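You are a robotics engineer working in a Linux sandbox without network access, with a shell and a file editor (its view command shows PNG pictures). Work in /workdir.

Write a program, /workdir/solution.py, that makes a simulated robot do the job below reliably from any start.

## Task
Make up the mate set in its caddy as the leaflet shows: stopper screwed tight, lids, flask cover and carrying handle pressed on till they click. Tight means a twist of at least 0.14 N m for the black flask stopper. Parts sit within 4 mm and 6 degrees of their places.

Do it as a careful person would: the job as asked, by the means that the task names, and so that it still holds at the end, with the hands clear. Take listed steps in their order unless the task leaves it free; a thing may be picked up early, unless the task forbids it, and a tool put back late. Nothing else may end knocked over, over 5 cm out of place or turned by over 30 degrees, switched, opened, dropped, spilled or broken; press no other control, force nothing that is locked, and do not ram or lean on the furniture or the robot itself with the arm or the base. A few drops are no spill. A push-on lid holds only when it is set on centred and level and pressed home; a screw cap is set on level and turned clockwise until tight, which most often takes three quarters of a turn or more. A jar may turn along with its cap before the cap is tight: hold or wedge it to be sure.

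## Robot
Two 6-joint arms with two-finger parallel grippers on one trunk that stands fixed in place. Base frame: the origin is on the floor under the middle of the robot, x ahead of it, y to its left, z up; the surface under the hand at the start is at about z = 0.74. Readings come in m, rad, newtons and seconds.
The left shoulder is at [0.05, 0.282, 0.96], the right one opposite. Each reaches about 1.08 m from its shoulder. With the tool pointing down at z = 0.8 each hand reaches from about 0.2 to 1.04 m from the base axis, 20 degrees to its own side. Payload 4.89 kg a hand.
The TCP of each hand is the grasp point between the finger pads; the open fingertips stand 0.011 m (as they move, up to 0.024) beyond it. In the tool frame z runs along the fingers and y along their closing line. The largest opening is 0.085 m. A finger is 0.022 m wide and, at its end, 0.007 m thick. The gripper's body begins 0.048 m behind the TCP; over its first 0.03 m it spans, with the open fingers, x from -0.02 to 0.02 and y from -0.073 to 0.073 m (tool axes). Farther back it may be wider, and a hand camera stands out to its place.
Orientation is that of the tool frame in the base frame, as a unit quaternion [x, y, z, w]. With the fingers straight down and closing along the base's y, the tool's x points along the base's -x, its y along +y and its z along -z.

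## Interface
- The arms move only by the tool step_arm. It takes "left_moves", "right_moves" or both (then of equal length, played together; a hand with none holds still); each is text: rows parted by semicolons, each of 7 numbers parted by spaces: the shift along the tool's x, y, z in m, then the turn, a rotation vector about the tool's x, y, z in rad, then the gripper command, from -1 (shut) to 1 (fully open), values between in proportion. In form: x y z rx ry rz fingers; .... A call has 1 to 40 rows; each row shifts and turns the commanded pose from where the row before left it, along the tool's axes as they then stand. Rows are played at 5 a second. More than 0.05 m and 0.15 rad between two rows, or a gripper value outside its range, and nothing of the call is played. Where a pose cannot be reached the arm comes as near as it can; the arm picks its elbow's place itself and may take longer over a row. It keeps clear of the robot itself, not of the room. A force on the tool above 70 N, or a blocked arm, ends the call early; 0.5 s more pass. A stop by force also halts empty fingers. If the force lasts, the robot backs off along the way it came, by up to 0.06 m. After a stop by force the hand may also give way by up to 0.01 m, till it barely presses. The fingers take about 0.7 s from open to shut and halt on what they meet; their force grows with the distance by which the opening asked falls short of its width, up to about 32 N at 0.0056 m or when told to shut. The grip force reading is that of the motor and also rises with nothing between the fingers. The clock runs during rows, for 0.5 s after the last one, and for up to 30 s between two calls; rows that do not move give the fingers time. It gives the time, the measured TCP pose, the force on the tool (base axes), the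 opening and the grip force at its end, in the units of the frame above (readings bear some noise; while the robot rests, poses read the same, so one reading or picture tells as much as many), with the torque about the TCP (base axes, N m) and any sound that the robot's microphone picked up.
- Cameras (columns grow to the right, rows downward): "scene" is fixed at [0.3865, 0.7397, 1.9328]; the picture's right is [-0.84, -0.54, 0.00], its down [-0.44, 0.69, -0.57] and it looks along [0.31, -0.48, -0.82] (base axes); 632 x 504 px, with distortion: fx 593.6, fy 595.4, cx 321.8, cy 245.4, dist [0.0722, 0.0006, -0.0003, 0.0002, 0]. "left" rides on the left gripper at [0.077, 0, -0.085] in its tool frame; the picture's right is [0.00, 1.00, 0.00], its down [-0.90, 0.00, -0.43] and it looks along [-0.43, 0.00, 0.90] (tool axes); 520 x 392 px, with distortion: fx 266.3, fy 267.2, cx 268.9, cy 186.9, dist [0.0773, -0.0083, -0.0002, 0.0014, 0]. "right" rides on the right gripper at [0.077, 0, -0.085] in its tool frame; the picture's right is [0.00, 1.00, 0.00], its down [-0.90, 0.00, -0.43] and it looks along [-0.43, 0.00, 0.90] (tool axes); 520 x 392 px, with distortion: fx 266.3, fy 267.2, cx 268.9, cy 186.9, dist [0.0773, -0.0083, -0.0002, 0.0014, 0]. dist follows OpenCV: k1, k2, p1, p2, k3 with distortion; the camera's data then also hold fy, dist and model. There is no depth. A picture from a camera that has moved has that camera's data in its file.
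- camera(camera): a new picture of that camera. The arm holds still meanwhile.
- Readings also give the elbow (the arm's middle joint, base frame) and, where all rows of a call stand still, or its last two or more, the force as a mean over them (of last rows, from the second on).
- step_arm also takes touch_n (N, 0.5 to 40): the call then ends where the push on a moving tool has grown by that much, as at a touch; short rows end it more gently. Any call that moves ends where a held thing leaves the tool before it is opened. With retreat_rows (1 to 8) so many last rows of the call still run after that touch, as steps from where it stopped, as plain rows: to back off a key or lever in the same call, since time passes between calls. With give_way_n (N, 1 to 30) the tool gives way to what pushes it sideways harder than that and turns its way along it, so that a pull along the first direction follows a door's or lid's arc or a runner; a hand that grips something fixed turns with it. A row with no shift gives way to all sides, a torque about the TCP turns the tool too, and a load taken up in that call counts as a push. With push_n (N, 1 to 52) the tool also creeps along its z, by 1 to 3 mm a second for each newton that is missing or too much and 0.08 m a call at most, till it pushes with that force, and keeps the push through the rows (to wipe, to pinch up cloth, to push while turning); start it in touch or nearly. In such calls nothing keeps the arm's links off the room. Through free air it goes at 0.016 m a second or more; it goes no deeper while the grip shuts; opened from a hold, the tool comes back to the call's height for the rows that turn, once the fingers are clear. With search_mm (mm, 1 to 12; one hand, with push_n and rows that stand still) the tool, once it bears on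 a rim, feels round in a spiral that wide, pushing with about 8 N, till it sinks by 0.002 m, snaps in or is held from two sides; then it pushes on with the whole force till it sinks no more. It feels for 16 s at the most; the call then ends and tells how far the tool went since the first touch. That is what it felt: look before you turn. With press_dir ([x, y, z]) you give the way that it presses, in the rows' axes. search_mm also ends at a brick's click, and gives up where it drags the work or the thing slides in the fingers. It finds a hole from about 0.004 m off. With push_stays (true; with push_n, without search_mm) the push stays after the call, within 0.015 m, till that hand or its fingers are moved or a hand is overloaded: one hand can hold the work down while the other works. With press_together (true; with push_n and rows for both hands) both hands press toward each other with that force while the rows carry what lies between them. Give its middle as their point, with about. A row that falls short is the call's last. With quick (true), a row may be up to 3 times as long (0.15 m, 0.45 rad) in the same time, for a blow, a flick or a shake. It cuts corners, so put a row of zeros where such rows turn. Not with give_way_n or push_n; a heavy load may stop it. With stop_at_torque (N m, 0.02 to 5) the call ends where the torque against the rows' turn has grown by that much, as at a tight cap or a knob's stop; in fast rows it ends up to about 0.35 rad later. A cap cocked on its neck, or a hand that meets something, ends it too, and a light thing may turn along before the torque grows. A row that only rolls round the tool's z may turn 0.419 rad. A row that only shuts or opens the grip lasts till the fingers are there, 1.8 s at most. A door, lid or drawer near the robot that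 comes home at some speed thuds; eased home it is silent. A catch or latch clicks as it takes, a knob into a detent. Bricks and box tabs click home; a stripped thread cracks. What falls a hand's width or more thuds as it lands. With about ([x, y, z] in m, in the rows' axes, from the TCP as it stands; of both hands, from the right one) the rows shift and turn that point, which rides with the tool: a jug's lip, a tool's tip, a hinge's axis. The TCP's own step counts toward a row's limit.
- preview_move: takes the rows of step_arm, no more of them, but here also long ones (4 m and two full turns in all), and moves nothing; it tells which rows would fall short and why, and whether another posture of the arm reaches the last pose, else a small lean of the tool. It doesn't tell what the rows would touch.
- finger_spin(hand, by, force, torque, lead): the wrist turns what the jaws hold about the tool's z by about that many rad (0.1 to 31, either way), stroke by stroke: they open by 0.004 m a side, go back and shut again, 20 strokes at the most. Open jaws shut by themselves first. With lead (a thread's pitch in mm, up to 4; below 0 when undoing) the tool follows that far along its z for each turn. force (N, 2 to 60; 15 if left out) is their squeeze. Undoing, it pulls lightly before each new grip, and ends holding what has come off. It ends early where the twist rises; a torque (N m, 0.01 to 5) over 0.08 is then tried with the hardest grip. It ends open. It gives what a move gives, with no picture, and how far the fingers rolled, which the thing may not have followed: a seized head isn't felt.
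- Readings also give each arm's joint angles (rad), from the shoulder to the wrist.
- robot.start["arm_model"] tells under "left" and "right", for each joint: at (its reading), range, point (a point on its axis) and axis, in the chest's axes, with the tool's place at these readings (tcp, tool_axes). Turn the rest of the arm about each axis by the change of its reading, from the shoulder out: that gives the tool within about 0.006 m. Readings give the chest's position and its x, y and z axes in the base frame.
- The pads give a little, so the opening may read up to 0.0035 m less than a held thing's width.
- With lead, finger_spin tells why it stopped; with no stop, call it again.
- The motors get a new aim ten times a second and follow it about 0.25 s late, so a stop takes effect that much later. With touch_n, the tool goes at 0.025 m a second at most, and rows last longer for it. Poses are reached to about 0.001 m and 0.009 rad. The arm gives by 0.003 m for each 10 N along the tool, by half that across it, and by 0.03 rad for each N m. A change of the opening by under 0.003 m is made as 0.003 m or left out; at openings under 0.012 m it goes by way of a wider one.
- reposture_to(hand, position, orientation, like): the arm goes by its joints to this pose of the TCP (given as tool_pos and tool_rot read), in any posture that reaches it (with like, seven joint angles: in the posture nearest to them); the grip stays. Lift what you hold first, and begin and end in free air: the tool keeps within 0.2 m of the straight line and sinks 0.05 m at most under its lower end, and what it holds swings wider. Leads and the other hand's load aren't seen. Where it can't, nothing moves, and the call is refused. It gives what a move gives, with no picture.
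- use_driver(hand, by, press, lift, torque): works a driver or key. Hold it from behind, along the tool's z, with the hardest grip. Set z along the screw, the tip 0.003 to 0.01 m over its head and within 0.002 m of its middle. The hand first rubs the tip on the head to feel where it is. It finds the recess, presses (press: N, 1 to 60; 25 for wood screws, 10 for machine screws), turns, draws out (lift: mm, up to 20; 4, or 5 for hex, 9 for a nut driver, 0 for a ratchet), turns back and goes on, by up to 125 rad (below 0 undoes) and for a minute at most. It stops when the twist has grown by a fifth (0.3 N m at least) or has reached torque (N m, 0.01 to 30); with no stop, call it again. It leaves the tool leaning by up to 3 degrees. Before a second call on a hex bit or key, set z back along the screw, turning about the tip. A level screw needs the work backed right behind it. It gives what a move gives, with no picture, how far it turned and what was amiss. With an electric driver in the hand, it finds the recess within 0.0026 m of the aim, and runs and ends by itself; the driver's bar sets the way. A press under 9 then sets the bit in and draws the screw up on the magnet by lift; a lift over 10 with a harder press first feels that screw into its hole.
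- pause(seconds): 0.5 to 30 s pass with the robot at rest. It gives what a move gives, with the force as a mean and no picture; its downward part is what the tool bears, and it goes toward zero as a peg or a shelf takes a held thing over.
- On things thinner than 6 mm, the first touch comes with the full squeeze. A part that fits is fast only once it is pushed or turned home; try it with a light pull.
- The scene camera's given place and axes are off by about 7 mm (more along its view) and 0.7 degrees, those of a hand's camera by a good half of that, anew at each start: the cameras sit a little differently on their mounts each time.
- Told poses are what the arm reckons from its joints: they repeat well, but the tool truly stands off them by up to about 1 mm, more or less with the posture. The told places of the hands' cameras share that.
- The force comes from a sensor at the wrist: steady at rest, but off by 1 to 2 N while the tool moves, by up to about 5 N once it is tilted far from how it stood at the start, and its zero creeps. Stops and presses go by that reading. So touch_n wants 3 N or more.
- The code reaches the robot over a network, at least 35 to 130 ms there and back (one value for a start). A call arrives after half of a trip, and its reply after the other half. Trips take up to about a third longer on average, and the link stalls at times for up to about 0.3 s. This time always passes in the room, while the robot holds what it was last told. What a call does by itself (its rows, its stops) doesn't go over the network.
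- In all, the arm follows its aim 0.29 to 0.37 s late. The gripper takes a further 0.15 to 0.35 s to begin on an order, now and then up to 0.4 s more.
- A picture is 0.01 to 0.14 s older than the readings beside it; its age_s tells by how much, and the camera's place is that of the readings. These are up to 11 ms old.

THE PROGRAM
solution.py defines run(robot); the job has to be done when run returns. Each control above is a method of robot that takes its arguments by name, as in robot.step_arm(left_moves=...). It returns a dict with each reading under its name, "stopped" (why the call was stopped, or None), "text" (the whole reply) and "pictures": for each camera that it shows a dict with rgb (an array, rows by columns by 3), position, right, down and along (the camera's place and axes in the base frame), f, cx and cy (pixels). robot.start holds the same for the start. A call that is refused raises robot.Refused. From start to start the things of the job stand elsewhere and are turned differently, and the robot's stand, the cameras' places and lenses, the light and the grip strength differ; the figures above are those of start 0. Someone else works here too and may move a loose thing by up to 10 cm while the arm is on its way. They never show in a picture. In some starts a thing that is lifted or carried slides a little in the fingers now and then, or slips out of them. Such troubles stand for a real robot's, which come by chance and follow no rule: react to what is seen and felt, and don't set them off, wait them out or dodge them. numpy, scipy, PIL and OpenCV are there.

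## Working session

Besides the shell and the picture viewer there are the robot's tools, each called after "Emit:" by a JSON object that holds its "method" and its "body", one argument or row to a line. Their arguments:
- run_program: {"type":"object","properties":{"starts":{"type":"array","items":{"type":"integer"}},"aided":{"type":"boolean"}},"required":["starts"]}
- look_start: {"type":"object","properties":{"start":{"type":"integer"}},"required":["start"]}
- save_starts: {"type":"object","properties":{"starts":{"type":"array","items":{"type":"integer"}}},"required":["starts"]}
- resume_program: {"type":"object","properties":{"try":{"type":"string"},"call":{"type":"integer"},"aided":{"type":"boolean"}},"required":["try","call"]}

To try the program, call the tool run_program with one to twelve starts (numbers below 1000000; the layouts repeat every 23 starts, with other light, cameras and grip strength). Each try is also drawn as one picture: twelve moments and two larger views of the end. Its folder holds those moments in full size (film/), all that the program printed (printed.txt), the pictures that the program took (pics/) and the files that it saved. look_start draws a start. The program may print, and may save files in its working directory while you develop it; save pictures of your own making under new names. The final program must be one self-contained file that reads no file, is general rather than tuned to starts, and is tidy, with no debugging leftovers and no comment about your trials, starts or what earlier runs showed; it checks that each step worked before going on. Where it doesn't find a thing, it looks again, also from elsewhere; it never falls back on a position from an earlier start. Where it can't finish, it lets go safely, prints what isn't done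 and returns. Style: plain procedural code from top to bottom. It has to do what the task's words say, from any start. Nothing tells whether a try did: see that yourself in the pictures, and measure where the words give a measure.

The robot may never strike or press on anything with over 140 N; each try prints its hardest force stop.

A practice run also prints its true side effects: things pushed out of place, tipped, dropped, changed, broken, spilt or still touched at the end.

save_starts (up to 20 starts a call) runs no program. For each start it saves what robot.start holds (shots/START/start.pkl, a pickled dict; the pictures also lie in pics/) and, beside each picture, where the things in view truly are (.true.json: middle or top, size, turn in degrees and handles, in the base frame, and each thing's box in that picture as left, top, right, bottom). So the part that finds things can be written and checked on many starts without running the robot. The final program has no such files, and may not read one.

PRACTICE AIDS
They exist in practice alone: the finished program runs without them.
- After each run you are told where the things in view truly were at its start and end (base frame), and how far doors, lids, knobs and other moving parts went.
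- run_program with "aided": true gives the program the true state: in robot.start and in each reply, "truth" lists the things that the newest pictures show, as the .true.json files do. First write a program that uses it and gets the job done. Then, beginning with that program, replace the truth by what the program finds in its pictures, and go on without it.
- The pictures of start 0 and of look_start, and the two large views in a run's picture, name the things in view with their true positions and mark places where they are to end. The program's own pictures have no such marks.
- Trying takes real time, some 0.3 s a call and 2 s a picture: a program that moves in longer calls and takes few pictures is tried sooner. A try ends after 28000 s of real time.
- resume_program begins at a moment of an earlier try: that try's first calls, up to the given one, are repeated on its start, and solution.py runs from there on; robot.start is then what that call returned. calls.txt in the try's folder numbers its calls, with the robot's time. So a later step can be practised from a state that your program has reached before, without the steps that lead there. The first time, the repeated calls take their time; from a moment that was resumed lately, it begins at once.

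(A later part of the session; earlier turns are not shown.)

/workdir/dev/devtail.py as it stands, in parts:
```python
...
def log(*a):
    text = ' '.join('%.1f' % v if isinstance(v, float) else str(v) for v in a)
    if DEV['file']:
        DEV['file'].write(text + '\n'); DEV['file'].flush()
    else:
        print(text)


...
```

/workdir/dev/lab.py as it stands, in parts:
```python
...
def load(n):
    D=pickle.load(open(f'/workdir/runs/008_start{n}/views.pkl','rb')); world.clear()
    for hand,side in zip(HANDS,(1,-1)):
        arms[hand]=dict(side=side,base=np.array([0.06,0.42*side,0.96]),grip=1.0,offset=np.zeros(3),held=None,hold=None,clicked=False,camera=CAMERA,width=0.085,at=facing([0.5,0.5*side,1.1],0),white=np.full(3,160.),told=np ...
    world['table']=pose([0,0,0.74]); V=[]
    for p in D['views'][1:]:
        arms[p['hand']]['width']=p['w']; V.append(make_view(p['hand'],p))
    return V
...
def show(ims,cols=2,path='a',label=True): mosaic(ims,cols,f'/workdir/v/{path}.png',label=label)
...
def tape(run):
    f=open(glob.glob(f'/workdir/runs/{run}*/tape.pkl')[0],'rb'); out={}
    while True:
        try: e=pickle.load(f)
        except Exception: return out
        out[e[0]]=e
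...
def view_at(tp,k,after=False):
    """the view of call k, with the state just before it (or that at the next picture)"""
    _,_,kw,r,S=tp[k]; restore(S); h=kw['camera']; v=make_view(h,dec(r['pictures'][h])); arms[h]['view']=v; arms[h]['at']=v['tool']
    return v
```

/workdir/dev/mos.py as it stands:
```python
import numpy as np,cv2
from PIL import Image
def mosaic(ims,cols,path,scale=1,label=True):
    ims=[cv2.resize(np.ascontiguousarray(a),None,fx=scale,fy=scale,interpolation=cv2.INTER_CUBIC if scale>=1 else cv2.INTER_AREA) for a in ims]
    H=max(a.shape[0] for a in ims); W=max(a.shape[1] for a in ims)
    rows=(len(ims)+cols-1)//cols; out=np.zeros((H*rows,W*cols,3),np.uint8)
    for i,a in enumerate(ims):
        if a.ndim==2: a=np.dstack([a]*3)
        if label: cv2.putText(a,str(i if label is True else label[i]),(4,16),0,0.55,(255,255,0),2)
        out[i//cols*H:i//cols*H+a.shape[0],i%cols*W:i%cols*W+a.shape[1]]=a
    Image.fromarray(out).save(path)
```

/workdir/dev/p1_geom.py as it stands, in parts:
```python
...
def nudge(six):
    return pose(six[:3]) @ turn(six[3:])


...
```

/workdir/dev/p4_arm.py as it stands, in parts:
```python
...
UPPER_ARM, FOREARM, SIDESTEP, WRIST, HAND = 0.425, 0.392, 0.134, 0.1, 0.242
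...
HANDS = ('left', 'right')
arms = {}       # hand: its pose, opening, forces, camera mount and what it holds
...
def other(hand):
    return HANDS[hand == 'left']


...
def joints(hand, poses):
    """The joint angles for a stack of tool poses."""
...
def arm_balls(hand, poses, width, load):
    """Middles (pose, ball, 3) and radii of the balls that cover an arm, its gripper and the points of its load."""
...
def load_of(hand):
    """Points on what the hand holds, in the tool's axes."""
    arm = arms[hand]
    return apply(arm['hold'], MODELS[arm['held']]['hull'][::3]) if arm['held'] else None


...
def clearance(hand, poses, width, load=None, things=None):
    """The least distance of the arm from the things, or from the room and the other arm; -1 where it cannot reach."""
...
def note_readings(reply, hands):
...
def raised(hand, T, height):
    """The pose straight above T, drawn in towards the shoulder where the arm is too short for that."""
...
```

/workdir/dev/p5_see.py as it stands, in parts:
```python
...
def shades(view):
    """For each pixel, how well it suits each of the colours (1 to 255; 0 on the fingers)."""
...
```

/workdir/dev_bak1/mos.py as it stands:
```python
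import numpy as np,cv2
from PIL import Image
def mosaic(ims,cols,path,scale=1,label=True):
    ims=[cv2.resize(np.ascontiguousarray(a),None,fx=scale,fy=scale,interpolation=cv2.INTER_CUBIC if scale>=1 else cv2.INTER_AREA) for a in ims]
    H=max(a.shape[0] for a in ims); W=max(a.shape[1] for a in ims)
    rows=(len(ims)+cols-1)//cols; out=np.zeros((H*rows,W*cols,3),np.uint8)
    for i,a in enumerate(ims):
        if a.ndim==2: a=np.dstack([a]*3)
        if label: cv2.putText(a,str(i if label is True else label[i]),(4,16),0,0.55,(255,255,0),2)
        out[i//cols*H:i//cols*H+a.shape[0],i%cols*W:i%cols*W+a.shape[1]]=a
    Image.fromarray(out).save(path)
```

View /workdir/v/a.png

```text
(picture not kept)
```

```bash
cd /workdir/dev; grep -n "def shades" -A32 p5_see.py; grep -n "COLOURS" p2_shape.py p3_parts.py p5_see.py | head; grep -n "def make_view" -A22 p5_see.py
```

```text
197:def shades(view):
198-    """For each pixel, how well it suits each of the colours (1 to 255; 0 on the fingers)."""
199-    if 'shades' not in view:
200-        r, g, b = np.moveaxis(np.log((view['image'] + 1) / 160), 2, 0)
201-        warmth = np.where(view['glare'], np.maximum(r - g, 0.8 * (g - b)), r - g)
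202-        features = np.log(view['image'].mean(2) / 160 + 0.01), warmth, b - g
203-        odds = []
204-        for shade in PALETTE:
205-            off = sum(((value - mean) / play) ** 2 for value, mean, play in zip(features, shade[:3], shade[3:]))
206-            odds.append((1 + off / 4) ** -4 / float(np.sqrt(np.prod(shade[3:]))))
207-        share = dict(zip(COLOURS, odds / (sum(odds) + 0.002)))
208-        share['steel'], share['white'] = share['steel'] + share['white'], share['white'] + share['steel'] / 3
209-        share['dark'], share['brown'] = share['dark'] + share['brown'] + share['black'], share['brown'] + share['dark']
210-        view['shades'] = as_bytes(list(share.values()))
211-        local = apply(inverse(camera_of(view)), view['balls'][:, :3])
212-        sizes = view['balls'][:, 3] / np.maximum(local[:, 2], 0.01) * view['focus'][0]
213-        fingers = np.zeros(r.shape, np.uint8)
214-        for spot, size in zip(np.rint(pixels(view, local)).astype(int).tolist(), sizes):
215-            cv2.circle(fingers, spot, int(size * 1.1 + 4), 1, -1)
216-        view['shades'][fingers > 0] = 0
217-    return view['shades']
218-
219-
220-def ridges(view, blur):
221-    """For eight directions of the normal, how clear an edge there is near each pixel."""
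222-    if ('ridges', blur) not in view:
223-        gx, gy = (cv2.Sobel(view['image'], cv2.CV_32F, *d) / 8 for d in ((1, 0), (0, 1)))
224-        xx, xy, yy = (np.einsum('ijk,ijk->ij', a, b) for a, b in ((gx, gx), (gx, gy), (gy, gy)))
225-        clear, normal = (xx + yy) / (xx + yy + 100), np.arctan2(2 * xy, xx - yy)
226-        layers = [cv2.GaussianBlur(clear * np.exp(4.3 * (np.cos(normal - float(a)) - 1)), (0, 0), blur) for a in circle(8)]
227-        view['ridges', blur] = as_bytes([layer * blur / 1.2 for layer in layers])
228-    return view['ridges', blur]
229-
p2_shape.py:5:COLOURS = ['table', 'pine', 'brown', 'blue', 'green', 'red', 'yellow', 'white', 'black', 'steel', 'dark']
p2_shape.py:68:    m['colours'] = np.array([COLOURS.index(colour) for points, _, colour in patches for _ in points], int)
p5_see.py:178:PALETTE = [   # as in COLOURS: log brightness, log red / green and log blue / green against the table, and their play
p5_see.py:207:        share = dict(zip(COLOURS, odds / (sum(odds) + 0.002)))
5:def make_view(hand, picture):
6-    """A picture with everything that is needed to draw the models into it."""
7-    u, _, v = np.linalg.svd(np.column_stack([picture['right'], picture['down'], picture['along']]))
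8-    view = dict(hand=hand, focus=np.array([picture['f'], picture['fy']]), middle=np.array([picture['cx'], picture['cy']]),
9-                bend=picture['dist'], image=cv2.GaussianBlur(picture['rgb'].astype(np.float32), (0, 0), 0.6))
10-    view = taken_from(view, pose(picture['position'], u @ v) @ inverse(CAMERA))
11-    view['glare'] = view['image'][..., 0] > 244
12-    view['image'] *= 160 / table_colour(view)
13-    return view
14-
15-
16-def taken_from(view, tool):
17-    """The view with its hand and load at that tool pose, and with balls for its fingers and for the other arm."""
18-    arm, partner = arms[view['hand']], other(view['hand'])
19-    own = gripper_balls(arm['width'])
20-    own = own[own[:, 3] < 0.015]
21-    middles, radii = arm_balls(partner, arms[partner]['at'][None], arms[partner]['width'], None)
22-    ahead = apply(inverse(tool @ CAMERA), middles[0])
23-    theirs = np.c_[middles[0], radii * 0.9][(ahead[:, 2] > 0.08) & (ahead[:, 2] > 0.6 * np.abs(ahead[:, :2]).max(1))]
24-    return dict(view, tool=tool, width=arm['width'], balls=np.vstack([np.c_[apply(tool, own[:, :3]), own[:, 3]], theirs]),
25-                loads={a['held']: (tool if a is arm else a['at']) @ a['hold'] for a in arms.values() if a['held']})
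26-
27-
```

```bash
cd /workdir/dev; export OMP_NUM_THREADS=1 OPENBLAS_NUM_THREADS=1; sed -n 160,196p p5_see.py; cat p3_parts.py | sed -n 1,87p; cat > x60.py <<'E'
exec(open('/workdir/dev/lab.py').read())
tp=tape('025_start75')
v=view_at(tp,474); print(v['image'][172,265], np.log((v['image'][172,265]+1)/160), shades(v)[172,265])
E
python x60.py
```

```text
                    own = pull @ camera[:3, :3].T @ frames[name][:3, :3]
                    row[:, names.index(name)] = np.c_[own, np.cross(apply(inverse(frames[name]), points) - state[names.index(name), :3], own)]
                if calibrating:
                    row[:, names.index(view['hand'])] = -np.c_[pull, np.cross(local, pull)]
                rows.append(row.reshape(len(points), 6 * len(names)))
                misses.append(offsets)
                weights.append(clear)
        rows, misses, weights = np.vstack(rows), np.concatenate(misses), np.concatenate(weights)
        step = np.zeros(state.size)
        for width in (1, 0.6, 0.4, 0.3, 0.3):
            weighted = rows.T * weights / (1 + ((misses - rows @ step) / (span * width)) ** 2) ** 2
            step = np.linalg.solve(weighted @ rows + np.diag(stiffness), weighted @ misses - stiffness * state.ravel())
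        state += step.reshape(-1, 6)
        for hand in mounts:
            arms[hand]['camera'] = CAMERA @ nudge(state[names.index(hand)])
    return poses()


PALETTE = [   # as in COLOURS: log brightness, log red / green and log blue / green against the table, and their play
    (-0.05, 0.0, 0.0, 0.25, 0.022, 0.025), (-0.05, 0.22, -0.29, 0.25, 0.05, 0.055), (-0.8, 0.44, -0.33, 0.38, 0.08, 0.14),
    (-0.85, -0.2, 0.29, 0.3, 0.1, 0.1), (-0.6, -0.26, -0.52, 0.4, 0.1, 0.17), (-0.5, 0.95, -0.08, 0.5, 0.2, 0.14),
    (-0.3, 0.29, -1.15, 0.2, 0.06, 0.35), (0.33, 0.05, 0.02, 0.15, 0.04, 0.04), (-1.0, 0.08, 0.0, 0.38, 0.05, 0.05),
    (-0.25, 0.14, -0.12, 0.3, 0.06, 0.09), (-1.4, 0.3, -0.12, 0.3, 0.09, 0.07)]
MOUNT_PLAY = np.array([0.005, 0.005, 0.005, 0.012, 0.012, 0.012])
FLAT = np.array([0.02, 0.02, 0.0003, 0.001, 0.001, 0.2])
FREE = np.array([0.01, 0.01, 0.01, 0.3, 0.3, 0.3])


def value_at(chart, spots):
    spots = np.rint(spots).astype(int)
    return chart[np.clip(spots[..., 1], 0, chart.shape[0] - 1), np.clip(spots[..., 0], 0, chart.shape[1] - 1)]


def as_bytes(layers):
    return np.dstack([np.clip(layer * 255 + 0.5, 1, 255).astype(np.uint8) for layer in layers])




# ---------------------------------------------------------------- the set and its surroundings

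DIVIDERS = ('divider 1', 'divider 2', 'divider 3')
POURERS = ('pourer 1', 'pourer 2')
SLENDER = ('straw', 'brush')


def caddy_model():
    slots = (-68, 0, 68)
    walls = [box((-140.6, 140.6), (31 * s, 40 * s), (0, 46), 'brown') for s in BOTH]
    walls += [box((133 * s, 140.6 * s), (-40, 40), (0, 46), 'brown') for s in BOTH]
    tubes = [drum(3, 56, 10.6, 'dark', 'b', x=68 * s, y=-50) for s in BOTH]
    tubes += [drum(15, 46, 7.8, 'steel', 'b', x=147.8 * s) for s in BOTH]
    edges = [cage((-140.6, 140.6), (-39.8, 39.8), (0, 46)), frame((-133, 133), (-31, 31), 46)]
    edges += [ring([68 * s, -50, 56], 9.1) for s in BOTH] + [ring([147.8 * s, 0, 46], 5.6) for s in BOTH]
    edges += [line([x + 4.5 * k, 31.5 * s, 46], [x + 4.5 * k, 34.5 * s, 46], 1.5) for x in slots for k in BOTH for s in BOTH]
    return model(tubes, walls + [box((-133, 133), (-31, 31), (0, 8), 'brown')], edges, kind='caddy', size=0.04)


def left_board_model():
    stands = [drum(0, 38, 11.5, 'pine', 'b', x=110, y=y) for y in (20, 80)] + [drum(0, 16, 17.2, 'pine', 'b', x=-90)]
    cleats = [box((x + 3.5 * s, x + 9 * s), (-90, -60), (0, 10), 'pine') for x in (10, 55, 100) for s in BOTH]
    return model(stands, [box((-139.6, 139.6), (-124.6, 124.6), (-11, 0), 'pine')] + cleats,
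                 [frame((-139.6, 139.6), (-124.6, 124.6), 0)], kind='board', size=0.12)


def right_board_model():
    stands = [drum(0, 27, 8.8, 'pine', 'b', x=148 * s, y=-100) for s in BOTH]
    return model(stands, [box((-159.6, 159.6), (-119.7, 119.7), (-11, 0), 'pine')],
                 [frame((-159.6, 159.6), (-119.7, 119.7), 0)], kind='board', size=0.12)


def handle_model():
    rods = [rod([148 * s, 0, 0], [148 * s, 0, 190.5], 3.9, 'steel') for s in BOTH]
    rods += [rod([148 * s, 0, 190.5], [134.5 * s, 0, 204], 3.9, 'steel') for s in BOTH]
    rods += [rod([134.5 * s, 0, 204], [50 * s, 0, 204], 3.9, 'steel') for s in BOTH]
    rods += [rod([46 * s, 0, 204], [50 * s, 0, 204], 7.3, 'brown', 'b') for s in BOTH]
    return model(rods + [rod([-46, 0, 204], [46, 0, 204], 9.9, 'brown')], kind='arch', size=0.01)


def tin_model(colour):
    return model([drum(0, 64.5, 27.6, colour, caps='a'), drum(64.5, 76, 25, 'steel', 'b')],
                 edges=[ring([0, 0, 76], 22.7)], kind='round', size=0.027, colour=colour)


def cap_model(radius, height, top, colour):
    return model([drum(0, height - 1.5, radius, colour, 'a'), drum(height - 1.5, height, top, colour, 'b', 'b')],
                 edges=[ring([0, 0, 0], radius - 2.6)], kind='round', size=0.02, colour=colour)


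MODELS = {
    'table': model(boxes=[box((-8, 830), (-800, 600), (-50, 0))],
                   edges=[line([0, -500, 0], [0, 575, 0], 10), line([0, 575, 0], [300, 575, 0], 10)]),
    'unseen': model(boxes=[box((0, 830), (-1000, 1000), (0, 260))]),
    'tub and wall': model(boxes=[box((105, 465), (-800, -530), (0, 116)), box((-400, 830), (-900, -825), (0, 900)),
                                 box((535, 830), (-900, -765), (0, 900))]),
    'chain': model(boxes=[box((535, 830), (545, 575), (0, 900))]),
    'leaflet': model(boxes=[box((0, 2), (-210, 210), (0, 297), 'white'), box((2, 40), (-205, 205), (25, 290), 'white')],
                     edges=[cage((0, 0.1), (-210, 210), (0, 297), 10)], kind='leaflet', size=0.1, colour='white'),
    'left board': dict(left_board_model(), colour='pine'),
    'right board': dict(right_board_model(), colour='pine'),
    'caddy': dict(caddy_model(), colour='brown'),
    'flask': model([drum(0, 128, 27.6, 'blue', caps='a'), drum(128, 142, 24.2, 'steel', 'b')],
                   edges=[ring([0, 0, 142], 15.7)], kind='round', size=0.027, colour='blue'),
    'green tin': tin_model('green'),
    'red tin': tin_model('red'),
    'mate': model([drum(0, 66, 27.6, 'brown', 'a', 'a'), drum(66, 80, 28.2, 'steel')],
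                  edges=[ring([0, 0, 80], 23.7)], kind='round', size=0.027, colour='brown'),
    'stopper': model([drum(0, 13.3, 12.9, 'black', 'a', 'a'), drum(13.3, 26.7, 19.9, 'black', caps='a'),
                      drum(26.7, 29, 18.4, 'black', 'b', 'b')], kind='round', size=0.014, colour='black'),
    'green lid': cap_model(28.4, 36, 28.3, 'green'),
    'red lid': cap_model(28.4, 36, 28.3, 'red'),
    'cover': cap_model(27.6, 40, 26.6, 'steel'),
    'straw': model([drum(0, 3, 4, 'steel', 'a'), drum(3, 29, 6.4, 'steel', ''), drum(29, 150, 3.3, 'steel', 'b'),
                    drum(98, 106, 4.6, 'steel', '')], kind='round', size=0.005, colour='steel'),
    'brush': model([drum(0, 40, 6.7, 'white'), drum(40, 66, 1.4, 'steel', ''), drum(66, 124.5, 5.9, 'yellow')],
                   kind='round', size=0.005, colour='yellow'),
    'handle': dict(handle_model(), colour='brown'),
}
MODELS.update(dict.fromkeys(DIVIDERS, model(
    boxes=[box((-3, 3), (-34.3, 34.3), (0, 66), 'brown')], edges=[cage((-3, 3), (-34.3, 34.3), (0, 66))],
    kind='plate', size=0.01, colour='brown')))
MODELS.update(dict.fromkeys(POURERS, model(
    [drum(0, 8, 20.2, 'white', 'a'), drum(8, 10.3, 24.4, 'white', 'b', 'b'), drum(10.3, 26, 8.8, 'white', 'b')],
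    edges=[ring([0, 0, 26.3], 5.7)], kind='round', size=0.014, colour='white')))
[41.3 31.4 24.2] [-1.3 -1.6 -1.8] [  1   1 251   1   1   2   1   1   1   1 251]
```

```bash
cd /workdir/dev; cat > show.sh <<'E'
# show.sh run from-pattern to-pattern [name-filter]: condensed log
awk "/$2/{f=1} /$3/{if(f&&n++>0)exit} f" /workdir/runs/$1/log.txt | grep -vE "^mount|^  packed" | awk -v nm="$4" '/^#[0-9]+ pic/{p=p" "$1; next} /^  (near|far) /{if(index($0,nm)==0) next} /^  [a-z 0-9]+ \[.*y-?[0-9]+ T/{if(index($0,nm)==0) next} {if(p){n=split(p,a," "); printf "[%s%s] ", a[1], (n>1?"-"a[n]:""); p=""} print}' | cut -c1-${W:-170}
E
sh show.sh 025_start75 "==== cover" "==== straw" cover | head -70
```

```text
==== cover call 773 t 1940
[#777-#781]   inspect cover [-0.5 -0.3 -0.6] [ 0.2  1.  -1. ] n196 e61 w59 c77
     rest cover [673.5 339.6 768.6] est-true [ 0.5 -0.4 -0.4] T22/22
plan cover left pitch 0 lean 22/0 roll -11/-4 open 79/79 room 9.2/3.5 to [ 711.5 -134.8  874.5]
[#784]   near cover [-0.3  0.3  0.4] [-0.4  0.2 -0.9] n69 e62 w57 c78
#786 t1977 step l {'touch_n': 6} F [-0.8 -1.2  1.1] M [14. -4.  7.] w79.2 
[#787]   near cover [-0.3 -0.   0.1] [-0.2  0.1 -0.4] n148 e68 w65 c66
width 55.9 55.2
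grip off [-0.4 -0.4  0.5 -5.  -0.4 -6. ]
#789 t1982 step l {} F [-1.2 -1.2  0.8] M [ 13. -11.   5.] w44.9 stop 3: the held thing left the tool
TROUBLE the cover slipped out of the fingers
#790 t1983 step l {} F [-1.4 -1.3  0.7] M [ 15. -16.   6.] w0.0 heard: thud, thud
[#794-#817]   cover [1120.7 -206.2  773.9] y138 T58 n150 e47 w43 c77 est-true [ 43.7 589.8 744.9] T58/90
==== cover call 817 t 2053
[#820-#824]   inspect cover [-6.9  5.3  0.2] [   5.3   -5.5 -136.8] n226 e43 w36 c73
     rest cover [1113.8 -200.9  774.1] est-true [ 36.8 595.1 745.1] T53/90
plan cover right pitch 105 lean 53/33 roll 6/-167 open 79/79 room 9.7/4.2 to [ 840.  -350.   779.1]
[#827]   near cover [2.  0.4 0. ] [-0.3  0.3  2.1] n99 e39 w45 c60
TROUBLE the cover is not where it should be
[#832-#857]   near cover [-3.4  0.8 -0. ] [-0.7 -1.7  6.2] n129 e52 w42 c75
  cover [1110.4 -200.1  774.1] y3 T51 n129 e52 w42 c75 est-true [ 33.4 595.9 745.1] T51/90
==== cover call 857 t 2144
[#860-#864]   inspect cover [-1.8  1.2 -0.5] [-3.7 -6.9 -3.3] n188 e49 w28 c75
     rest cover [1108.6 -198.8  773.6] est-true [ 31.6 597.2 744.6] T44/90
plan cover right pitch 100 lean 56/35 roll 0/-167 open 79/62 room 1.2/2.5 to [ 840.  -350.   779.2]
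[#867]   near cover [ 1.4 -0.1 -0.1] [ 0.2 -0.5 -1.1] n98 e41 w45 c62
#869 t2171 step r {'touch_n': 6} F [0.6 0.5 1.6] M [-12.  28.  -5.] w79.2 
[#870]   near cover [1.7 0.  0.1] [ 0.1 -0.5 -0.4] n193 e38 w45 c64
TROUBLE the fingers did not get hold of the cover
[#877-#902]   near cover [ 0.4 -1.4 -0.1] [-0.6  1.4  2.4] n117 e46 w40 c75
  cover [1110.4 -200.3  773.4] y-4 T45 n117 e46 w40 c75 est-true [ 33.4 595.7 744.4] T45/90
==== cover call 902 t 2239
[#905-#909]   inspect cover [-1.9  0.6  0.2] [-3.  -1.4 -4.7] n190 e49 w30 c75
     rest cover [1108.6 -199.7  773.6] est-true [ 31.6 596.3 744.6] T44/90
plan cover right pitch 100 lean 56/35 roll 0/-165 open 79/62 room 8.9/1.8 to [ 780.  -335.   779.4]
[#912]   near cover [ 3.6 -0.2  0. ] [-0.2  0.6  0.9] n98 e37 w44 c64
TROUBLE the cover is not where it should be
GIVEUP cover the cover is not where it should be
[#917-#940]   near cover [-0.8 -3.2 -0. ] [-0.  -1.3  0.5] n120 e37 w35 c74
  cover [1110.8 -211.7  776. ] y-4 T52 n131 e56 w49 c77 est-true [ 33.8 584.3 747. ] T52/90
==== straw call 940 t 2338
plan straw left pitch 5 lean 5/5 roll 141/-142 open 31/31 room 12.0/12.0 to [ 770.3 -116.9  746.3]
[#944] #946 t2359 step l {'touch_n': 6} F [-0.6 -0.9  1.5] M [12. -7.  5.] w30.4 
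[#947] width 7.2 6.6
grip off [ 0.1 -0.4 -0.4  5.3 -2.4  4.7]
[#950]   load0 straw [ 0.1 -0.1  0. ] [0. 0. 0.] n34 e74 w59 c60
     held est-true [ 0.5 -0.5 -1.2] T0/0
DROP straw row 0
#951 t2365 step l {} F [-0.1 -0.8  0.7] M [12.  0.  2.] w18.7 
TROUBLE the straw slipped out of the fingers
[#956-#979]   near cover [-0.   0.2  0.1] [-0.   0.3 -0.2] n136 e54 w45 c76
  cover [1110.8 -211.6  776.1] y-5 T52 n136 e54 w45 c76 est-true [ 33.8 584.4 747.1] T52/90
```

```bash
cd /workdir/dev; sh show.sh 025_start70 "==== red lid" "GIVEUP" "red lid" | head -50; echo; sh show.sh 025_start23 "==== green lid" "==== cover" "green lid" | head -70
```

```text
==== red lid call 456 t 1083
[#459-#463]   inspect red lid [-0.3 -1.   1.5] [-2.4  3.  -4.1] n206 e69 w65 c89
     rest red lid [ 688.1 -248.4  767.4] est-true [ 0.1 -0.4  1.4] T17/17
plan red lid left pitch 0 lean 17/0 roll -27/70 open 81/81 room 9.8/3.5 to [732.2 -73.  813.2]
[#467]   near red lid [ 0.7  0.7 -0.1] [0.9 0.  0.7] n71 e62 w52 c94
#469 t1124 step l {'touch_n': 6} F [-0.3  1.1  0.6] M [-12.  -3.   1.] w81.1 
[#470]   near red lid [-0.   0.  -0.4] [ 0.7  0.5 -0.2] n147 e63 w58 c87
width 56.2 56.8
grip off [ -0.   -0.3   0.2  -1.  -13.3  -5.1]
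[#473]   load0 red lid [ 0. -0.  0.] [-0.  0.  0.] n69 e64 w64 c63
     held est-true [0.5 0.9 0.7] T15/17
DROP red lid row 0
#474 t1130 step l {} F [-0.5  0.7  0. ] M [-7. -7.  0.] w69.0 
TROUBLE the red lid slipped out of the fingers
[#479-#502]   red lid [ 747.2 -346.9  769.4] y6 T180 n303 e61 w58 c58 est-true [0.2 0.1 0.4] T180/180
==== red lid call 502 t 1207
[#505-#509]   inspect red lid [-0.5 -0.1 -0. ] [0.  0.  1.2] n311 e58 w58 c62
     rest red lid [ 746.7 -347.   769.4] est-true [-0.3  0.   0.4] T180/180
plan red lid right pitch 115 lean 65/36 roll -35/-166 open 81/81 room 6.6/6.1 to [ 793.  -350.   779.8]
[#512]   near red lid [-0.1  0.   0. ] [-0. -0.  0.] n112 e63 w61 c64
#514 t1251 step r {'touch_n': 6} F [ 2.5 -2.8  0. ] M [ 19.  12. -44.] w80.7 
[#515]   near red lid [ 0.2 -0.2  0. ] [-0.   0.   0.1] n224 e65 w62 c62
width 58.1 56.8
grip off [-0.3 -0.  -0.2  1.6  1.7  2.5]
[#518]   load0 red lid [ 0.2  0.  -0.2] [-0. -0. -0.] n112 e73 w68 c40
     held est-true [-0.3  0.8 -0.2] T180/180
[#520]   load0 red lid [ 0.2  0.  -0.2] [-0.  0. -0.] n113 e69 w64 c61
     held est-true [-1.1 -0.1  1.1] T90/90
#522 t1267 step r {'touch_n': 5} F [ 1.7 -1.9  1. ] M [ 23.  16. -22.] w58.1 stop 11: touch
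down 0.7
[#525]   near red lid [ 0.7 -0.5 -0. ] [ 0.  -0.1  0.5] n114 e10 w8 c18
[#528-#532] TROUBLE the red lid is not where it should be
[#537-#562]   red lid [ 777.2 -388.7  780.2] y-91 T90 n150 e75 w71 c96 est-true [0.2 0.3 0.2] T90/90
==== red lid call 562 t 1362
[#565-#569]   inspect red lid [-0.1 -0.1  0. ] [ 0.  -0.   1.1] n235 e66 w65 c94
     rest red lid [ 777.1 -388.8  780.2] est-true [0.1 0.2 0.2] T90/90
plan red lid right pitch 35 lean 55/35 roll 167/13 open 71/81 room 6.8/4.1 to [ 790.  -365.   751.8]
[#572]   near red lid [-0.1 -0.3 -0.2] [-0.   0.9 -0.6] n76 e76 w73 c94
#574 t1399 step r {'touch_n': 6} F [-1.9 -0.7  4. ] M [15. 32. 10.] w71.4 
[#575]   near red lid [-0.2  0.1 -0.1] [-0.   0.3 -0.1] n150 e68 w61 c95
width 58.1 56.8
grip off [  0.8  -0.3  -0.7  -0.3 -14.7   0. ]
[#578]   load0 red lid [-0.1  0.  -0.1] [-0.  -0.1  0. ] n72 e59 w54 c83
     held est-true [-0.3 -0.1  0.4] T90/90
TROUBLE there is no place to set the red lid down
TROUBLE there is no free way for the right hand
GIVEUP red lid there is no free way for the right hand
TROUBLE there is no free way for the right hand
TROUBLE there is no free way for the right hand
TROUBLE there is no free way for the right hand

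==== green lid call 863 t 2159
[#866-#870]   inspect green lid [-0.1 -0.5  0.2] [-18.6  14.2  96. ] n203 e67 w64 c98
     rest green lid [ 664.1 -146.3  763.8] est-true [ 0.1  1.7 -0.2] T13/13
plan green lid left pitch 0 lean 13/0 roll 3/-34 open 81/81 room 10.1/3.5 to [747.    7.1 812.4]
[#874]   near green lid [ 0.1 -2.4 -0.4] [-0.1 -0.7  0.5] n68 e65 w52 c95
#876 t2195 step l {'touch_n': 6} F [-0.5  2.   0.5] M [-28. -11.  -5.] w81.3 
[#877]   near green lid [ 0.5 -0.4 -0.2] [ 0.  -0.2  0. ] n142 e67 w56 c95
width 58.0 56.8
grip off [ 0.3  0.6 -0.6  5.5  1.3  5.3]
[#880]   load0 green lid [-0.3  0.  -0.2] [-0.  -0.1  0. ] n74 e69 w66 c91
     held est-true [ 0.2 -1.  -1.7] T13/14
DROP green lid row 1
#881 t2201 step l {} F [0.  2.4 0.1] M [-36.  -3.  -8.] w68.8 
TROUBLE the green lid slipped out of the fingers
[#886-#909]   green lid [ 675.4 -157.9  765.2] y7 T16 n231 e69 w66 c97 est-true [ 0.4  2.1 -0.8] T16/17
==== green lid call 909 t 2275
[#912-#916]   inspect green lid [-0.4 -0.7 -0.7] [-40.6  28.7 164.6] n204 e69 w69 c97
     rest green lid [ 675.  -158.7  764.5] est-true [ 0.   1.3 -1.5] T17/17
plan green lid left pitch 0 lean 17/0 roll -13/-34 open 81/81 room 10.0/3.5 to [747.5   6.5 812.3]
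[#920]   near green lid [ 0.8 -2.7 -0.2] [-0.3 -0.4 -0.1] n68 e67 w58 c95
#922 t2315 step l {'touch_n': 6} F [0.3 2.  0.4] M [-28.   2. -10.] w81.3 
[#923]   near green lid [-0.3 -0.2  0.3] [-0.1  0.3 -0.8] n142 e70 w62 c86
width 57.3 56.8
grip off [  0.4  -0.1   0.1  -6.4   0.4 -11.2]
[#926]   load0 green lid [-0.2  0.  -0.3] [ 0.  -0.1 -0. ] n74 e74 w71 c78
     held est-true [ 0.7 -1.  -0.9] T17/17
[#930-#934]   load0 green lid [ 2.   0.7 -0.2] [-0.1 -1.4 -0. ] n112 e51 w46 c72
     held est-true [-0.   1.5 -0.5] T1/0
     host green tin est-true [-1.3  4.2  0.5] T0/0
#938 t2351 step l {'touch_n': 5} F [0.1 0.7 0.9] M [-14.  -8.   1.] w57.3 stop 11: touch
[#939]   load6 green lid [-1.6 -0.4 -0.7] [ 0.   0.6 -0. ] n71 e68 w67 c83
     held est-true [ 0.7 -0.8 -1.3] T1/1
touch (0, 0) 13.7 [ 2.9 -0.8 13.7  1.7  8.9 -1.2]
#941 t2354 step l {'touch_n': 5} F [-0.5  0.5  2.1] M [-12. -15.  -1.] w57.3 stop 4: touch
touch (0, 1) 13.8 [-0.4  1.1 13.8  3.8  1.9 -0.1]
#943 t2356 step l {'touch_n': 5} F [-0.3  1.2  2. ] M [-17. -12.   0.] w57.3 stop 4: touch
touch (0, -1) 13.7 [-0.1 -0.9 13.7 -3.3 -1.8 -0. ]
#945 t2358 step l {'touch_n': 5} F [-0.6  0.7  1. ] M [-13. -15.   0.] w57.3 stop 4: touch
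touch (1.3, 0) 13.7 [ 1.2 -0.1 13.7 -1.5 -5.3 -0. ]
#947 t2361 step l {'touch_n': 5} F [-0.2  0.5  1.4] M [ -8. -11.  -1.] w57.3 stop 4: touch
touch (-1.3, 0) 13.9 [-1.3  0.1 13.9 -3.4  2.7 -0. ]
#949 t2363 step l {'touch_n': 5} F [-0.3  0.7  1.3] M [-14. -14.   0.] w57.3 stop 4: touch
touch (1.4, 1.8) 13.7 [ 1.4  1.6 13.7  5.5  2.8 -0.1]
#951 t2365 step l {'touch_n': 5} F [0.  0.8 1.3] M [-12.  -6.   1.] w57.3 stop 4: touch
touch (-1.4, -1.8) 13.8 [-1.2 -1.6 13.8 -1.5 -0.9 -0.1]
#953 t2368 step l {'touch_n': 5} F [-0.1  0.8  1.4] M [-16.  -7.   0.] w57.3 stop 4: touch
touch (1.4, -1.8) 13.9 [ 1.  -1.5 13.9  0.2  0.1 -0.1]
#955 t2370 step l {'touch_n': 5} F [0.  1.2 1.7] M [-18.  -8.   0.] w57.3 stop 4: touch
touch (-1.4, 1.8) 13.8 [-1.3  1.6 13.8  0.2  0.1 -0.1]
#957 t2372 step l {'touch_n': 5} F [0.2 0.5 1.4] M [-9. -4.  0.] w57.3 stop 4: touch
touch (2.8, 0) 13.7 [ 2.2  0.  13.7  0.2  0.1 -0.1]
#959 t2375 step l {'touch_n': 5} F [-0.3  0.4  1.1] M [-6. -9. -1.] w57.3 stop 4: touch
touch (-2.8, 0) 13.9 [-2.6 -0.3 13.9  0.2  0.1 -0.1]
#961 t2377 step l {'touch_n': 5} F [-0.3  0.2  1.4] M [ -5. -14.   0.] w57.3 stop 4: touch
touch (0, 3) 13.8 [-0.1  2.7 13.8  0.2  0.1 -0.1]
#963 t2380 step l {'touch_n': 5} F [0.1 0.6 1.6] M [-9. -6.  0.] w57.3 stop 4: touch
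touch (0, -3) 13.9 [ 0.4 -2.3 13.9  0.2  0.1 -0.1]
TROUBLE the green lid does not go in
[#970-#980] green lid MISSING [([0.72, 0.502, 1.092], 1)]
==== green lid call 980 t 2413
[#983]   load0 green lid [ 0.  -0.1  0.1] [ 0. -0. -0.] n72 e58 w49 c88
     held est-true [ 0.1 -0.4 -0.8] T0/0
#985 t2429 step l {'touch_n': 5} F [ 0.  -0.2  1.3] M [-3. -7.  1.] w57.3 stop 12: touch
down 0.7
[#988]   near green lid [ 0.8  0.2 -0. ] [ 0. -0.  0.] n54 e72 w67 c94
[#991-#995]   inspect green lid [-0.1  0.2 -0. ] [ 0.  -0.  21.2] n159 e72 w69 c97
     rest green lid [790.7 445.4 768.2] est-true [ 0.7 -0.6 -0.8] T0/0
plan green lid left pitch 0 lean 0/0 roll 5/-34 open 81/81 room 7.3/3.5 to [747.1  10.2 812.2]
[#998]   near green lid [-0.1 -0.4 -0. ] [ 0. -0.  0.] n53 e73 w69 c93
#1000 t2463 step l {'touch_n': 6} F [-0.3  0.2  0.1] M [ -3. -12.   2.] w81.3 
```

```bash
cd /workdir/dev; export OMP_NUM_THREADS=1 OPENBLAS_NUM_THREADS=1; cat > x60.py <<'E'
exec(open('/workdir/dev/lab.py').read())
tp=tape('025_start70')
v=view_at(tp,578); h='right'; A=arms[h]['at']
np.set_printoptions(precision=3)
print(A, joints(h,A), clearance(h,A[None],arms[h]['width'],load_of(h)))
for z in np.arange(0,0.4,0.04):
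    U=raised(h,A,A[2,3]+z); q=joints(h,U); print(z,q,UPPER_ARM*np.sin(q[1])+FOREARM*np.sin(q[1]+q[2]),clearance(h,U[None],arms[h]['width'],load_of(h)))
for k in range(575,590):
    if k in tp: print(k,tp[k][1],tp[k][3].get('stopped'), tp[k][3].get('right_joint angles'))
E
python x60.py
```

```text
[[ 0.585  0.019  0.811  0.768]
 [ 0.117 -0.991 -0.06  -0.389]
 [ 0.803  0.13  -0.582  0.844]
 [ 0.     0.     0.     1.   ]] [-0.175  0.761  2.004  3.712  1.489  2.923] [-1.]
0.0 [-0.175  0.761  2.004  3.712  1.489  2.923] 0.4373296421939409 [-1.]
0.04 [-0.175  0.666  2.014  3.627  1.489  2.923] 0.43732964219394094 [-1.]
0.08 [-0.175  0.575  2.013  3.535  1.489  2.923] 0.437329642193941 [-1.]
0.12 [-0.175  0.489  2.001  3.438  1.489  2.923] 0.437329642193941 [-1.]
0.16 [-0.175  0.411  1.979  3.337  1.489  2.923] 0.4373296421939409 [-1.]
0.2 [-0.175  0.34   1.947  3.234  1.489  2.923] 0.437329642193941 [-1.]
0.24 [-0.175  0.278  1.905  3.131  1.489  2.923] 0.4373296421939409 [-1.]
0.28 [-0.175  0.225  1.854  3.027  1.489  2.923] 0.43732964219394094 [-1.]
0.32 [-0.175  0.182  1.794  2.924  1.489  2.923] 0.4373296421939409 [-1.]
0.36 [-0.175  0.149  1.725  2.821  1.489  2.923] 0.4373296421939409 [-1.]
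575 camera None None
576 step_arm None [-0.173, 0.906, 0.0, 1.97, 3.822, 1.492, 2.922]
577 step_arm None [-0.173, 0.761, 0.0, 2.004, 3.711, 1.492, 2.922]
578 camera None None
579 step_arm None [-0.173, 0.761, 0.0, 2.004, 3.711, 1.492, 2.922]
580 step_arm None [-0.173, 0.761, 0.0, 2.004, 3.711, 1.492, 2.922]
581 step_arm None [-0.173, 0.644, 0.0, 2.012, 3.602, 1.492, 2.922]
582 step_arm None [-0.173, 0.644, 0.0, 2.012, 3.604, 1.492, 2.922]
583 step_arm None [-0.173, 0.644, 0.0, 2.012, 3.604, 1.492, 2.922]
584 step_arm None [-0.173, 0.532, 0.0, 2.007, 3.485, 1.492, 2.922]
585 step_arm None [-0.173, 0.532, 0.0, 2.007, 3.485, 1.492, 2.922]
586 step_arm None [-0.173, 0.532, 0.0, 2.007, 3.485, 1.492, 2.922]
587 step_arm None [-0.173, 0.429, 0.0, 1.986, 3.362, 1.492, 2.922]
588 step_arm None [-0.173, 0.429, 0.0, 1.986, 3.363, 1.492, 2.922]
589 step_arm None [-0.173, 0.429, 0.0, 1.986, 3.363, 1.492, 2.922]
```

```bash
cd /workdir/dev; python - <<'E'
import pickle
s=pickle.load(open('/workdir/shots/0/start.pkl','rb'))
print([ (j['range']) for j in s['arm_model']['left']['joints']] if 'joints' in s['arm_model']['left'] else s['arm_model']['left'])
E
sh show.sh 025_start54 "==== pourer 2" "==== red lid" "pourer 2" | head -40;  sh show.sh 025_start54 "==== red lid" "==== green lid" "red lid" | head -30
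```

```text
{'at': [0.07208, 0.14434, 0.0, 1.63799, 1.78041, 1.57062, 0.06912], 'range': [[-2.96706, 2.96706], [-1.65806, 1.95477], [0.0, 0.0], [0.03491, 2.86234], [-1.15192, 4.76475], [-2.96706, 2.96706], [-3.05433, 3.05433]], 'point': [[0.06, 0.42, 0.0], [0.0501, 0.2824, 0.0], [0.0501, 0.2824, 0.0], [0.1204, 0.4086, 0.4206], [0.5027, 0.381, 0.3383], [0.4936, 0.2543, 0.3383], [0.5931, 0.2471, 0.2381]], 'axis': [[0.0, 0.0, -1.0], [0.0721, 0.9974, 0.0], [0.0, 0.0, 0.0], [0.0721, 0.9974, 0.0], [-0.0721, -0.9974, 0.0], [0.9974, -0.0721, -0.0019], [0.0019, 0.0001, 1.0]], 'slides': [False, False, False, False, False, False, False], 'tcp': [0.5929, 0.2471, 0.0961], 'tool_axes': [[-1.0, 0.003, 0.0019], [0.003, 1.0, -0.0001], [-0.0019, -0.0001, -1.0]]}
==== pourer 2 call 620 t 1544
plan pourer 2 right pitch 0 lean 0/0 roll 38/4 open 42/42 room 5.6/5.6 to [733.8 -72.7 817.4]
[#623]   near pourer 2 [-0.  -0.3 -0. ] [ 0.  0. -0.] n70 e93 w91 c90
#625 t1556 step r {'touch_n': 6} F [0.5 0.5 0.9] M [-8. 10.  2.] w41.7 
[#626]   near pourer 2 [0.1 0.  0.2] [0. 0. 0.] n137 e87 w85 c85
width 18.9 17.6
grip off [-0.2 -0.3  0.5  1.1 -2.8 -2.1]
#628 t1560 step r {} F [0.2 0.9 0.5] M [-15.   5.   1.] w0.0 stop 4: the held thing left the tool
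TROUBLE the pourer 2 slipped out of the fingers
[#634-#657]   pourer 2 [ 824.7 -389.7  764.2] y-108 T0 n209 e88 w85 c92 est-true [0.7 1.3 0.2] T0/0
==== pourer 2 call 657 t 1636
[#660-#664]   inspect pourer 2 [ 0.2 -0.  -0. ] [ -0.   -0.  143.9] n225 e85 w84 c86
     rest pourer 2 [ 824.8 -389.7  764.2] est-true [0.8 1.3 0.2] T0/0
plan pourer 2 right pitch 0 lean 0/0 roll 125/4 open 42/42 room 5.6/5.6 to [733.6 -73.1 817.4]
[#667]   near pourer 2 [-0.1 -0.4  0. ] [ 0. -0.  0.] n70 e91 w90 c83
#669 t1668 step r {'touch_n': 6} F [0.6 1.3 1.6] M [-20.  11.   3.] w41.1 
[#670]   near pourer 2 [-0.1  0.   0.1] [ 0. -0. -0.] n131 e86 w85 c63
width 18.0 17.6
grip off [-0.3 -0.9  0.5  5.3  2.4 -1.6]
[#673]   load0 pourer 2 [-0.1 -0.  -0.2] [ 0.  0. -0.] n53 e80 w77 c45
     held est-true [-0.2  0.2  0.5] T0/0
[#677] #678 t1690 step l {} F [-0.5 -0.2 -0.1] M [-16.  -1.   2.] w85.2 left hand out of reach, approached as far as the arm can: row 3 (row 3: the arm would meet the oth
TROUBLE the left hand did not arrive: None
[#685-#697] pourer 2 MISSING [([0.753, -0.007, 0.83], 0), ([0.72, -0.499, 1.075], 0)]
==== pourer 2 call 697 t 1732
[#700]   load0 pourer 2 [-0.  -0.  -0.2] [-0.  0. -0.] n53 e83 w79 c64
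     held est-true [0.6 0.6 0.7] T0/0
#702 t1749 step r {'touch_n': 5} F [0.8 1.6 1.6] M [-22.  17.   2.] w17.7 stop 12: touch
down 0.2
[#705]   near pourer 2 [0.1 0.4 0. ] [ 0.  0. -0.] n71 e90 w87 c80
[#708-#712]   inspect pourer 2 [-0.1 -0.1 -0. ] [  0.    0.  -28.6] n223 e87 w86 c81
     rest pourer 2 [ 835.  -364.7  764.2] est-true [-0.   0.3  0.2] T0/0
plan pourer 2 right pitch 0 lean 0/0 roll 0/3 open 42/42 room 5.6/5.6 to [733.7 -74.4 817. ]
[#715]   near pourer 2 [ 0.1 -0.1  0. ] [ 0.  0. -0.] n68 e94 w92 c87
#717 t1783 step r {'touch_n': 6} F [0.1 0.8 0.5] M [-12.   4.   3.] w41.7 
[#718]   near pourer 2 [0.1 0.  0.1] [0. 0. 0.] n130 e88 w86 c75
width 17.7 17.6
grip off [-0.   0.6  0.2 -7.2  0.7  6.1]
[#721]   load0 pourer 2 [-0.  -0.  -0.2] [0. 0. 0.] n53 e81 w78 c63
     held est-true [0.1 0.7 0.4] T0/0
==== red lid call 732 t 1804
plan red lid right pitch 0 lean 0/0 roll 37/-26 open 81/81 room 8.0/3.5 to [733.7 -72.9 813.1]
[#735]   near red lid [ 0.3 -0.1  0. ] [-0. -0.  0.] n69 e69 w66 c93
#737 t1814 step r {'touch_n': 6} F [1.4 0.5 0.4] M [-7. 22.  2.] w81.6 
[#738]   near red lid [-0.  -0.1  0.2] [-0.  -0.  -0.1] n144 e69 w65 c85
width 56.4 56.8
grip off [ 0.7 -0.7  0.1  2.3  2.3  4.4]
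#740 t1818 step r {} F [1.2 1.8 0.1] M [-26.  19.   0.] w45.2 stop 4: the held thing left the tool
TROUBLE the red lid slipped out of the fingers
[#746-#769]   red lid [ 735.1 -381.5  769. ] y-1 T0 n205 e71 w68 c93 est-true [ 0.1  0.5 -0. ] T0/0
==== red lid call 769 t 1895
[#772-#776]   inspect red lid [ 0.3 -0.1  0. ] [ 0.   0.  36.8] n212 e65 w66 c95
     rest red lid [ 735.3 -381.5  769. ] est-true [ 0.3  0.5 -0. ] T0/0
plan red lid right pitch 0 lean 0/0 roll 35/-26 open 81/81 room 8.0/3.5 to [733.7 -73.1 813. ]
[#779]   near red lid [-0.  -0.   0.1] [-0. -0.  0.] n66 e68 w63 c94
#781 t1929 step r {'touch_n': 6} F [0.7 0.8 0.7] M [-13.  13.   2.] w80.8 
[#782]   near red lid [-0.  -0.3  0.1] [-0. -0. -0.] n141 e67 w60 c88
width 56.8 56.8
grip off [-0.4 -0.6 -0.4  1.4 -0.3 -1.4]
[#785]   load0 red lid [-0.1 -0.  -0.3] [ 0.  -0.2  0. ] n71 e78 w73 c78
     held est-true [-0.2  1.1 -0.2] T0/0
[#789-#791] #792 t1959 step l {} F [-0.2 -0.1 -0.2] M [-17.   1.   2.] w85.2 left hand out of reach, approached as far as the arm can: row 30 (row 30: the arm would meet 
TROUBLE the left hand did not arrive: None
[#798-#810] red lid MISSING [([0.72, -0.501, 1.09], 0)]
==== red lid call 810 t 1998
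[#813]   load0 red lid [-0.1  0.  -0.3] [ 0.  -0.1  0. ] n71 e74 w72 c90
     held est-true [0.3 1.1 0.2] T0/0
#815 t2014 step r {'touch_n': 5} F [1.1 0.7 2.1] M [-10.  22.   3.] w56.8 stop 11: touch
down 0.5
[#818]   near red lid [-0.2  0.4  0. ] [ 0. -0. -0.] n69 e69 w67 c93
```

```bash
cd /workdir/dev; export OMP_NUM_THREADS=1 OPENBLAS_NUM_THREADS=1; grep -h "would meet" ../runs/02[2-5]*/log.txt | cut -c1-420; grep -l "would meet" ../runs/02[2-5]*/log.txt; cat > x60.py <<'E'
exec(open('/workdir/dev/lab.py').read())
np.set_printoptions(precision=3)
def go(run,k):
    tp=tape(run); j=max(i for i in tp if i<k and tp[i][1]=='camera'); view_at(tp,j)
    kw=tp[k][2]; h='left' if 'left_moves' in kw else 'right'; o=other(h)
    note_readings(tp[k-1][3],HANDS)
    rows=[np.array(r.split(),float)[:6] for r in kw[h+'_moves'].split(';')]
    T=arms[h]['at']; P=[]
    for r in rows: T=T@nudge(r); P.append(T)
    P=np.array(P); M,R=arm_balls(h,P,0.085,None); th,sz=arm_balls(o,arms[o]['at'][None],arms[o]['width'],None)
    D=np.linalg.norm(M[:,:,None]-th[0][None,None],axis=3)-R[None,:,None]-sz[None,None]
    print(run,k,[l for l in tp[k][3]['text'].split('\n') if 'would meet' in l][0][:600])
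    for i in range(len(P)):
        a,b=np.unravel_index(D[i].argmin(),D[i].shape)
        if D[i].min()<0.08: print(i+1,'%.0f'%(D[i].min()*1000),a,R[a],b,sz[b],end=' | ')
    note_readings(tp[k][3],HANDS); M,R=arm_balls(h,arms[h]['at'][None],0.085,None); D=np.linalg.norm(M[0][:,None]-th[0][None],axis=2)-R[:,None]-sz[None]
    print('\n reached',D.min(),np.unravel_index(D.argmin(),D.shape),len(R))
go('025_start54',678); go('025_start54',792)
E
python x60.py
```

```text
#221 t492 step l {} F [-1.9  0.1  2.6] M [18. 18.  3.] w64.1 left hand out of reach, approached as far as the arm can: row 25 (row 25: the arm would meet the robot's body; short by 0.016 m and 0.0 rad)
#259 t600 step l {} F [-1.8  0.6  2.7] M [16. 16. -3.] w64.1 left hand out of reach, approached as far as the arm can: row 25 (row 25: the arm would meet the robot's body; short by 0.015 m and 0.0 rad)
#300 t702 step l {} F [-1.6  0.9  2.9] M [14. 20. -5.] w64.4 left hand out of reach, approached as far as the arm can: row 5 (row 5: the arm would meet the robot's body; short by 0.018 m and 0.0 rad)
#341 t806 step l {} F [-2.1  0.2  3. ] M [16. 19.  2.] w64.1 left hand out of reach, approached as far as the arm can: row 5 (row 5: the arm would meet the robot's body; short by 0.016 m and 0.0 rad)
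#379 t916 step l {} F [-2.1  0.1  3.4] M [18. 22.  4.] w64.1 left hand out of reach, approached as far as the arm can: row 25 (row 25: the arm would meet the robot's body; short by 0.016 m and 0.0 rad)
#418 t1028 step l {} F [-1.8  0.   3.4] M [17. 25.  6.] w64.1 left hand out of reach, approached as far as the arm can: row 5 (row 5: the arm would meet the robot's body; short by 0.016 m and 0.0 rad)
#458 t1128 step l {} F [-2.1 -0.1  3.4] M [17. 23.  7.] w64.4 left hand out of reach, approached as far as the arm can: row 24 (row 24: the arm would meet the robot's body; short by 0.013 m and 0.0 rad)
#678 t1690 step l {} F [-0.5 -0.2 -0.1] M [-16.  -1.   2.] w85.2 left hand out of reach, approached as far as the arm can: row 3 (row 3: the arm would meet the other arm; short by 0.017 m and 0.0 rad)
#792 t1959 step l {} F [-0.2 -0.1 -0.2] M [-17.   1.   2.] w85.2 left hand out of reach, approached as far as the arm can: row 30 (row 30: the arm would meet the other arm; short by 0.02 m and 0.0 rad)
#638 t1646 step l {} F [-1.2 -3.  -2.3] M [ 22. -32.  37.] w85.2 left hand out of reach, approached as far as the arm can: row 22 (row 22: the arm would meet the other arm; short by 0.011 m and 0.0 rad)
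../runs/024_start60/log.txt
../runs/025_start54/log.txt
../runs/025_start55/log.txtTraceback (most recent call last):
  File "/workdir/dev/x60.py", line 18, in <module>
    go('025_start54',678); go('025_start54',792)
    ~~^^^^^^^^^^^^^^^^^^^
  File "/workdir/dev/x60.py", line 6, in go
    note_readings(tp[k-1][3],HANDS)
    ~~~~~~~~~~~~~^^^^^^^^^^^^^^^^^^
  File "/workdir/dev/p4_arm.py", line 159, in note_readings
    arm['told'] = pose(reply[hand + '_tool_pos'], Rotation.from_quat(reply[hand + '_tool_rot']).as_matrix())
                       ~~~~~^^^^^^^^^^^^^^^^^^^^
KeyError: 'left_tool_pos'
```

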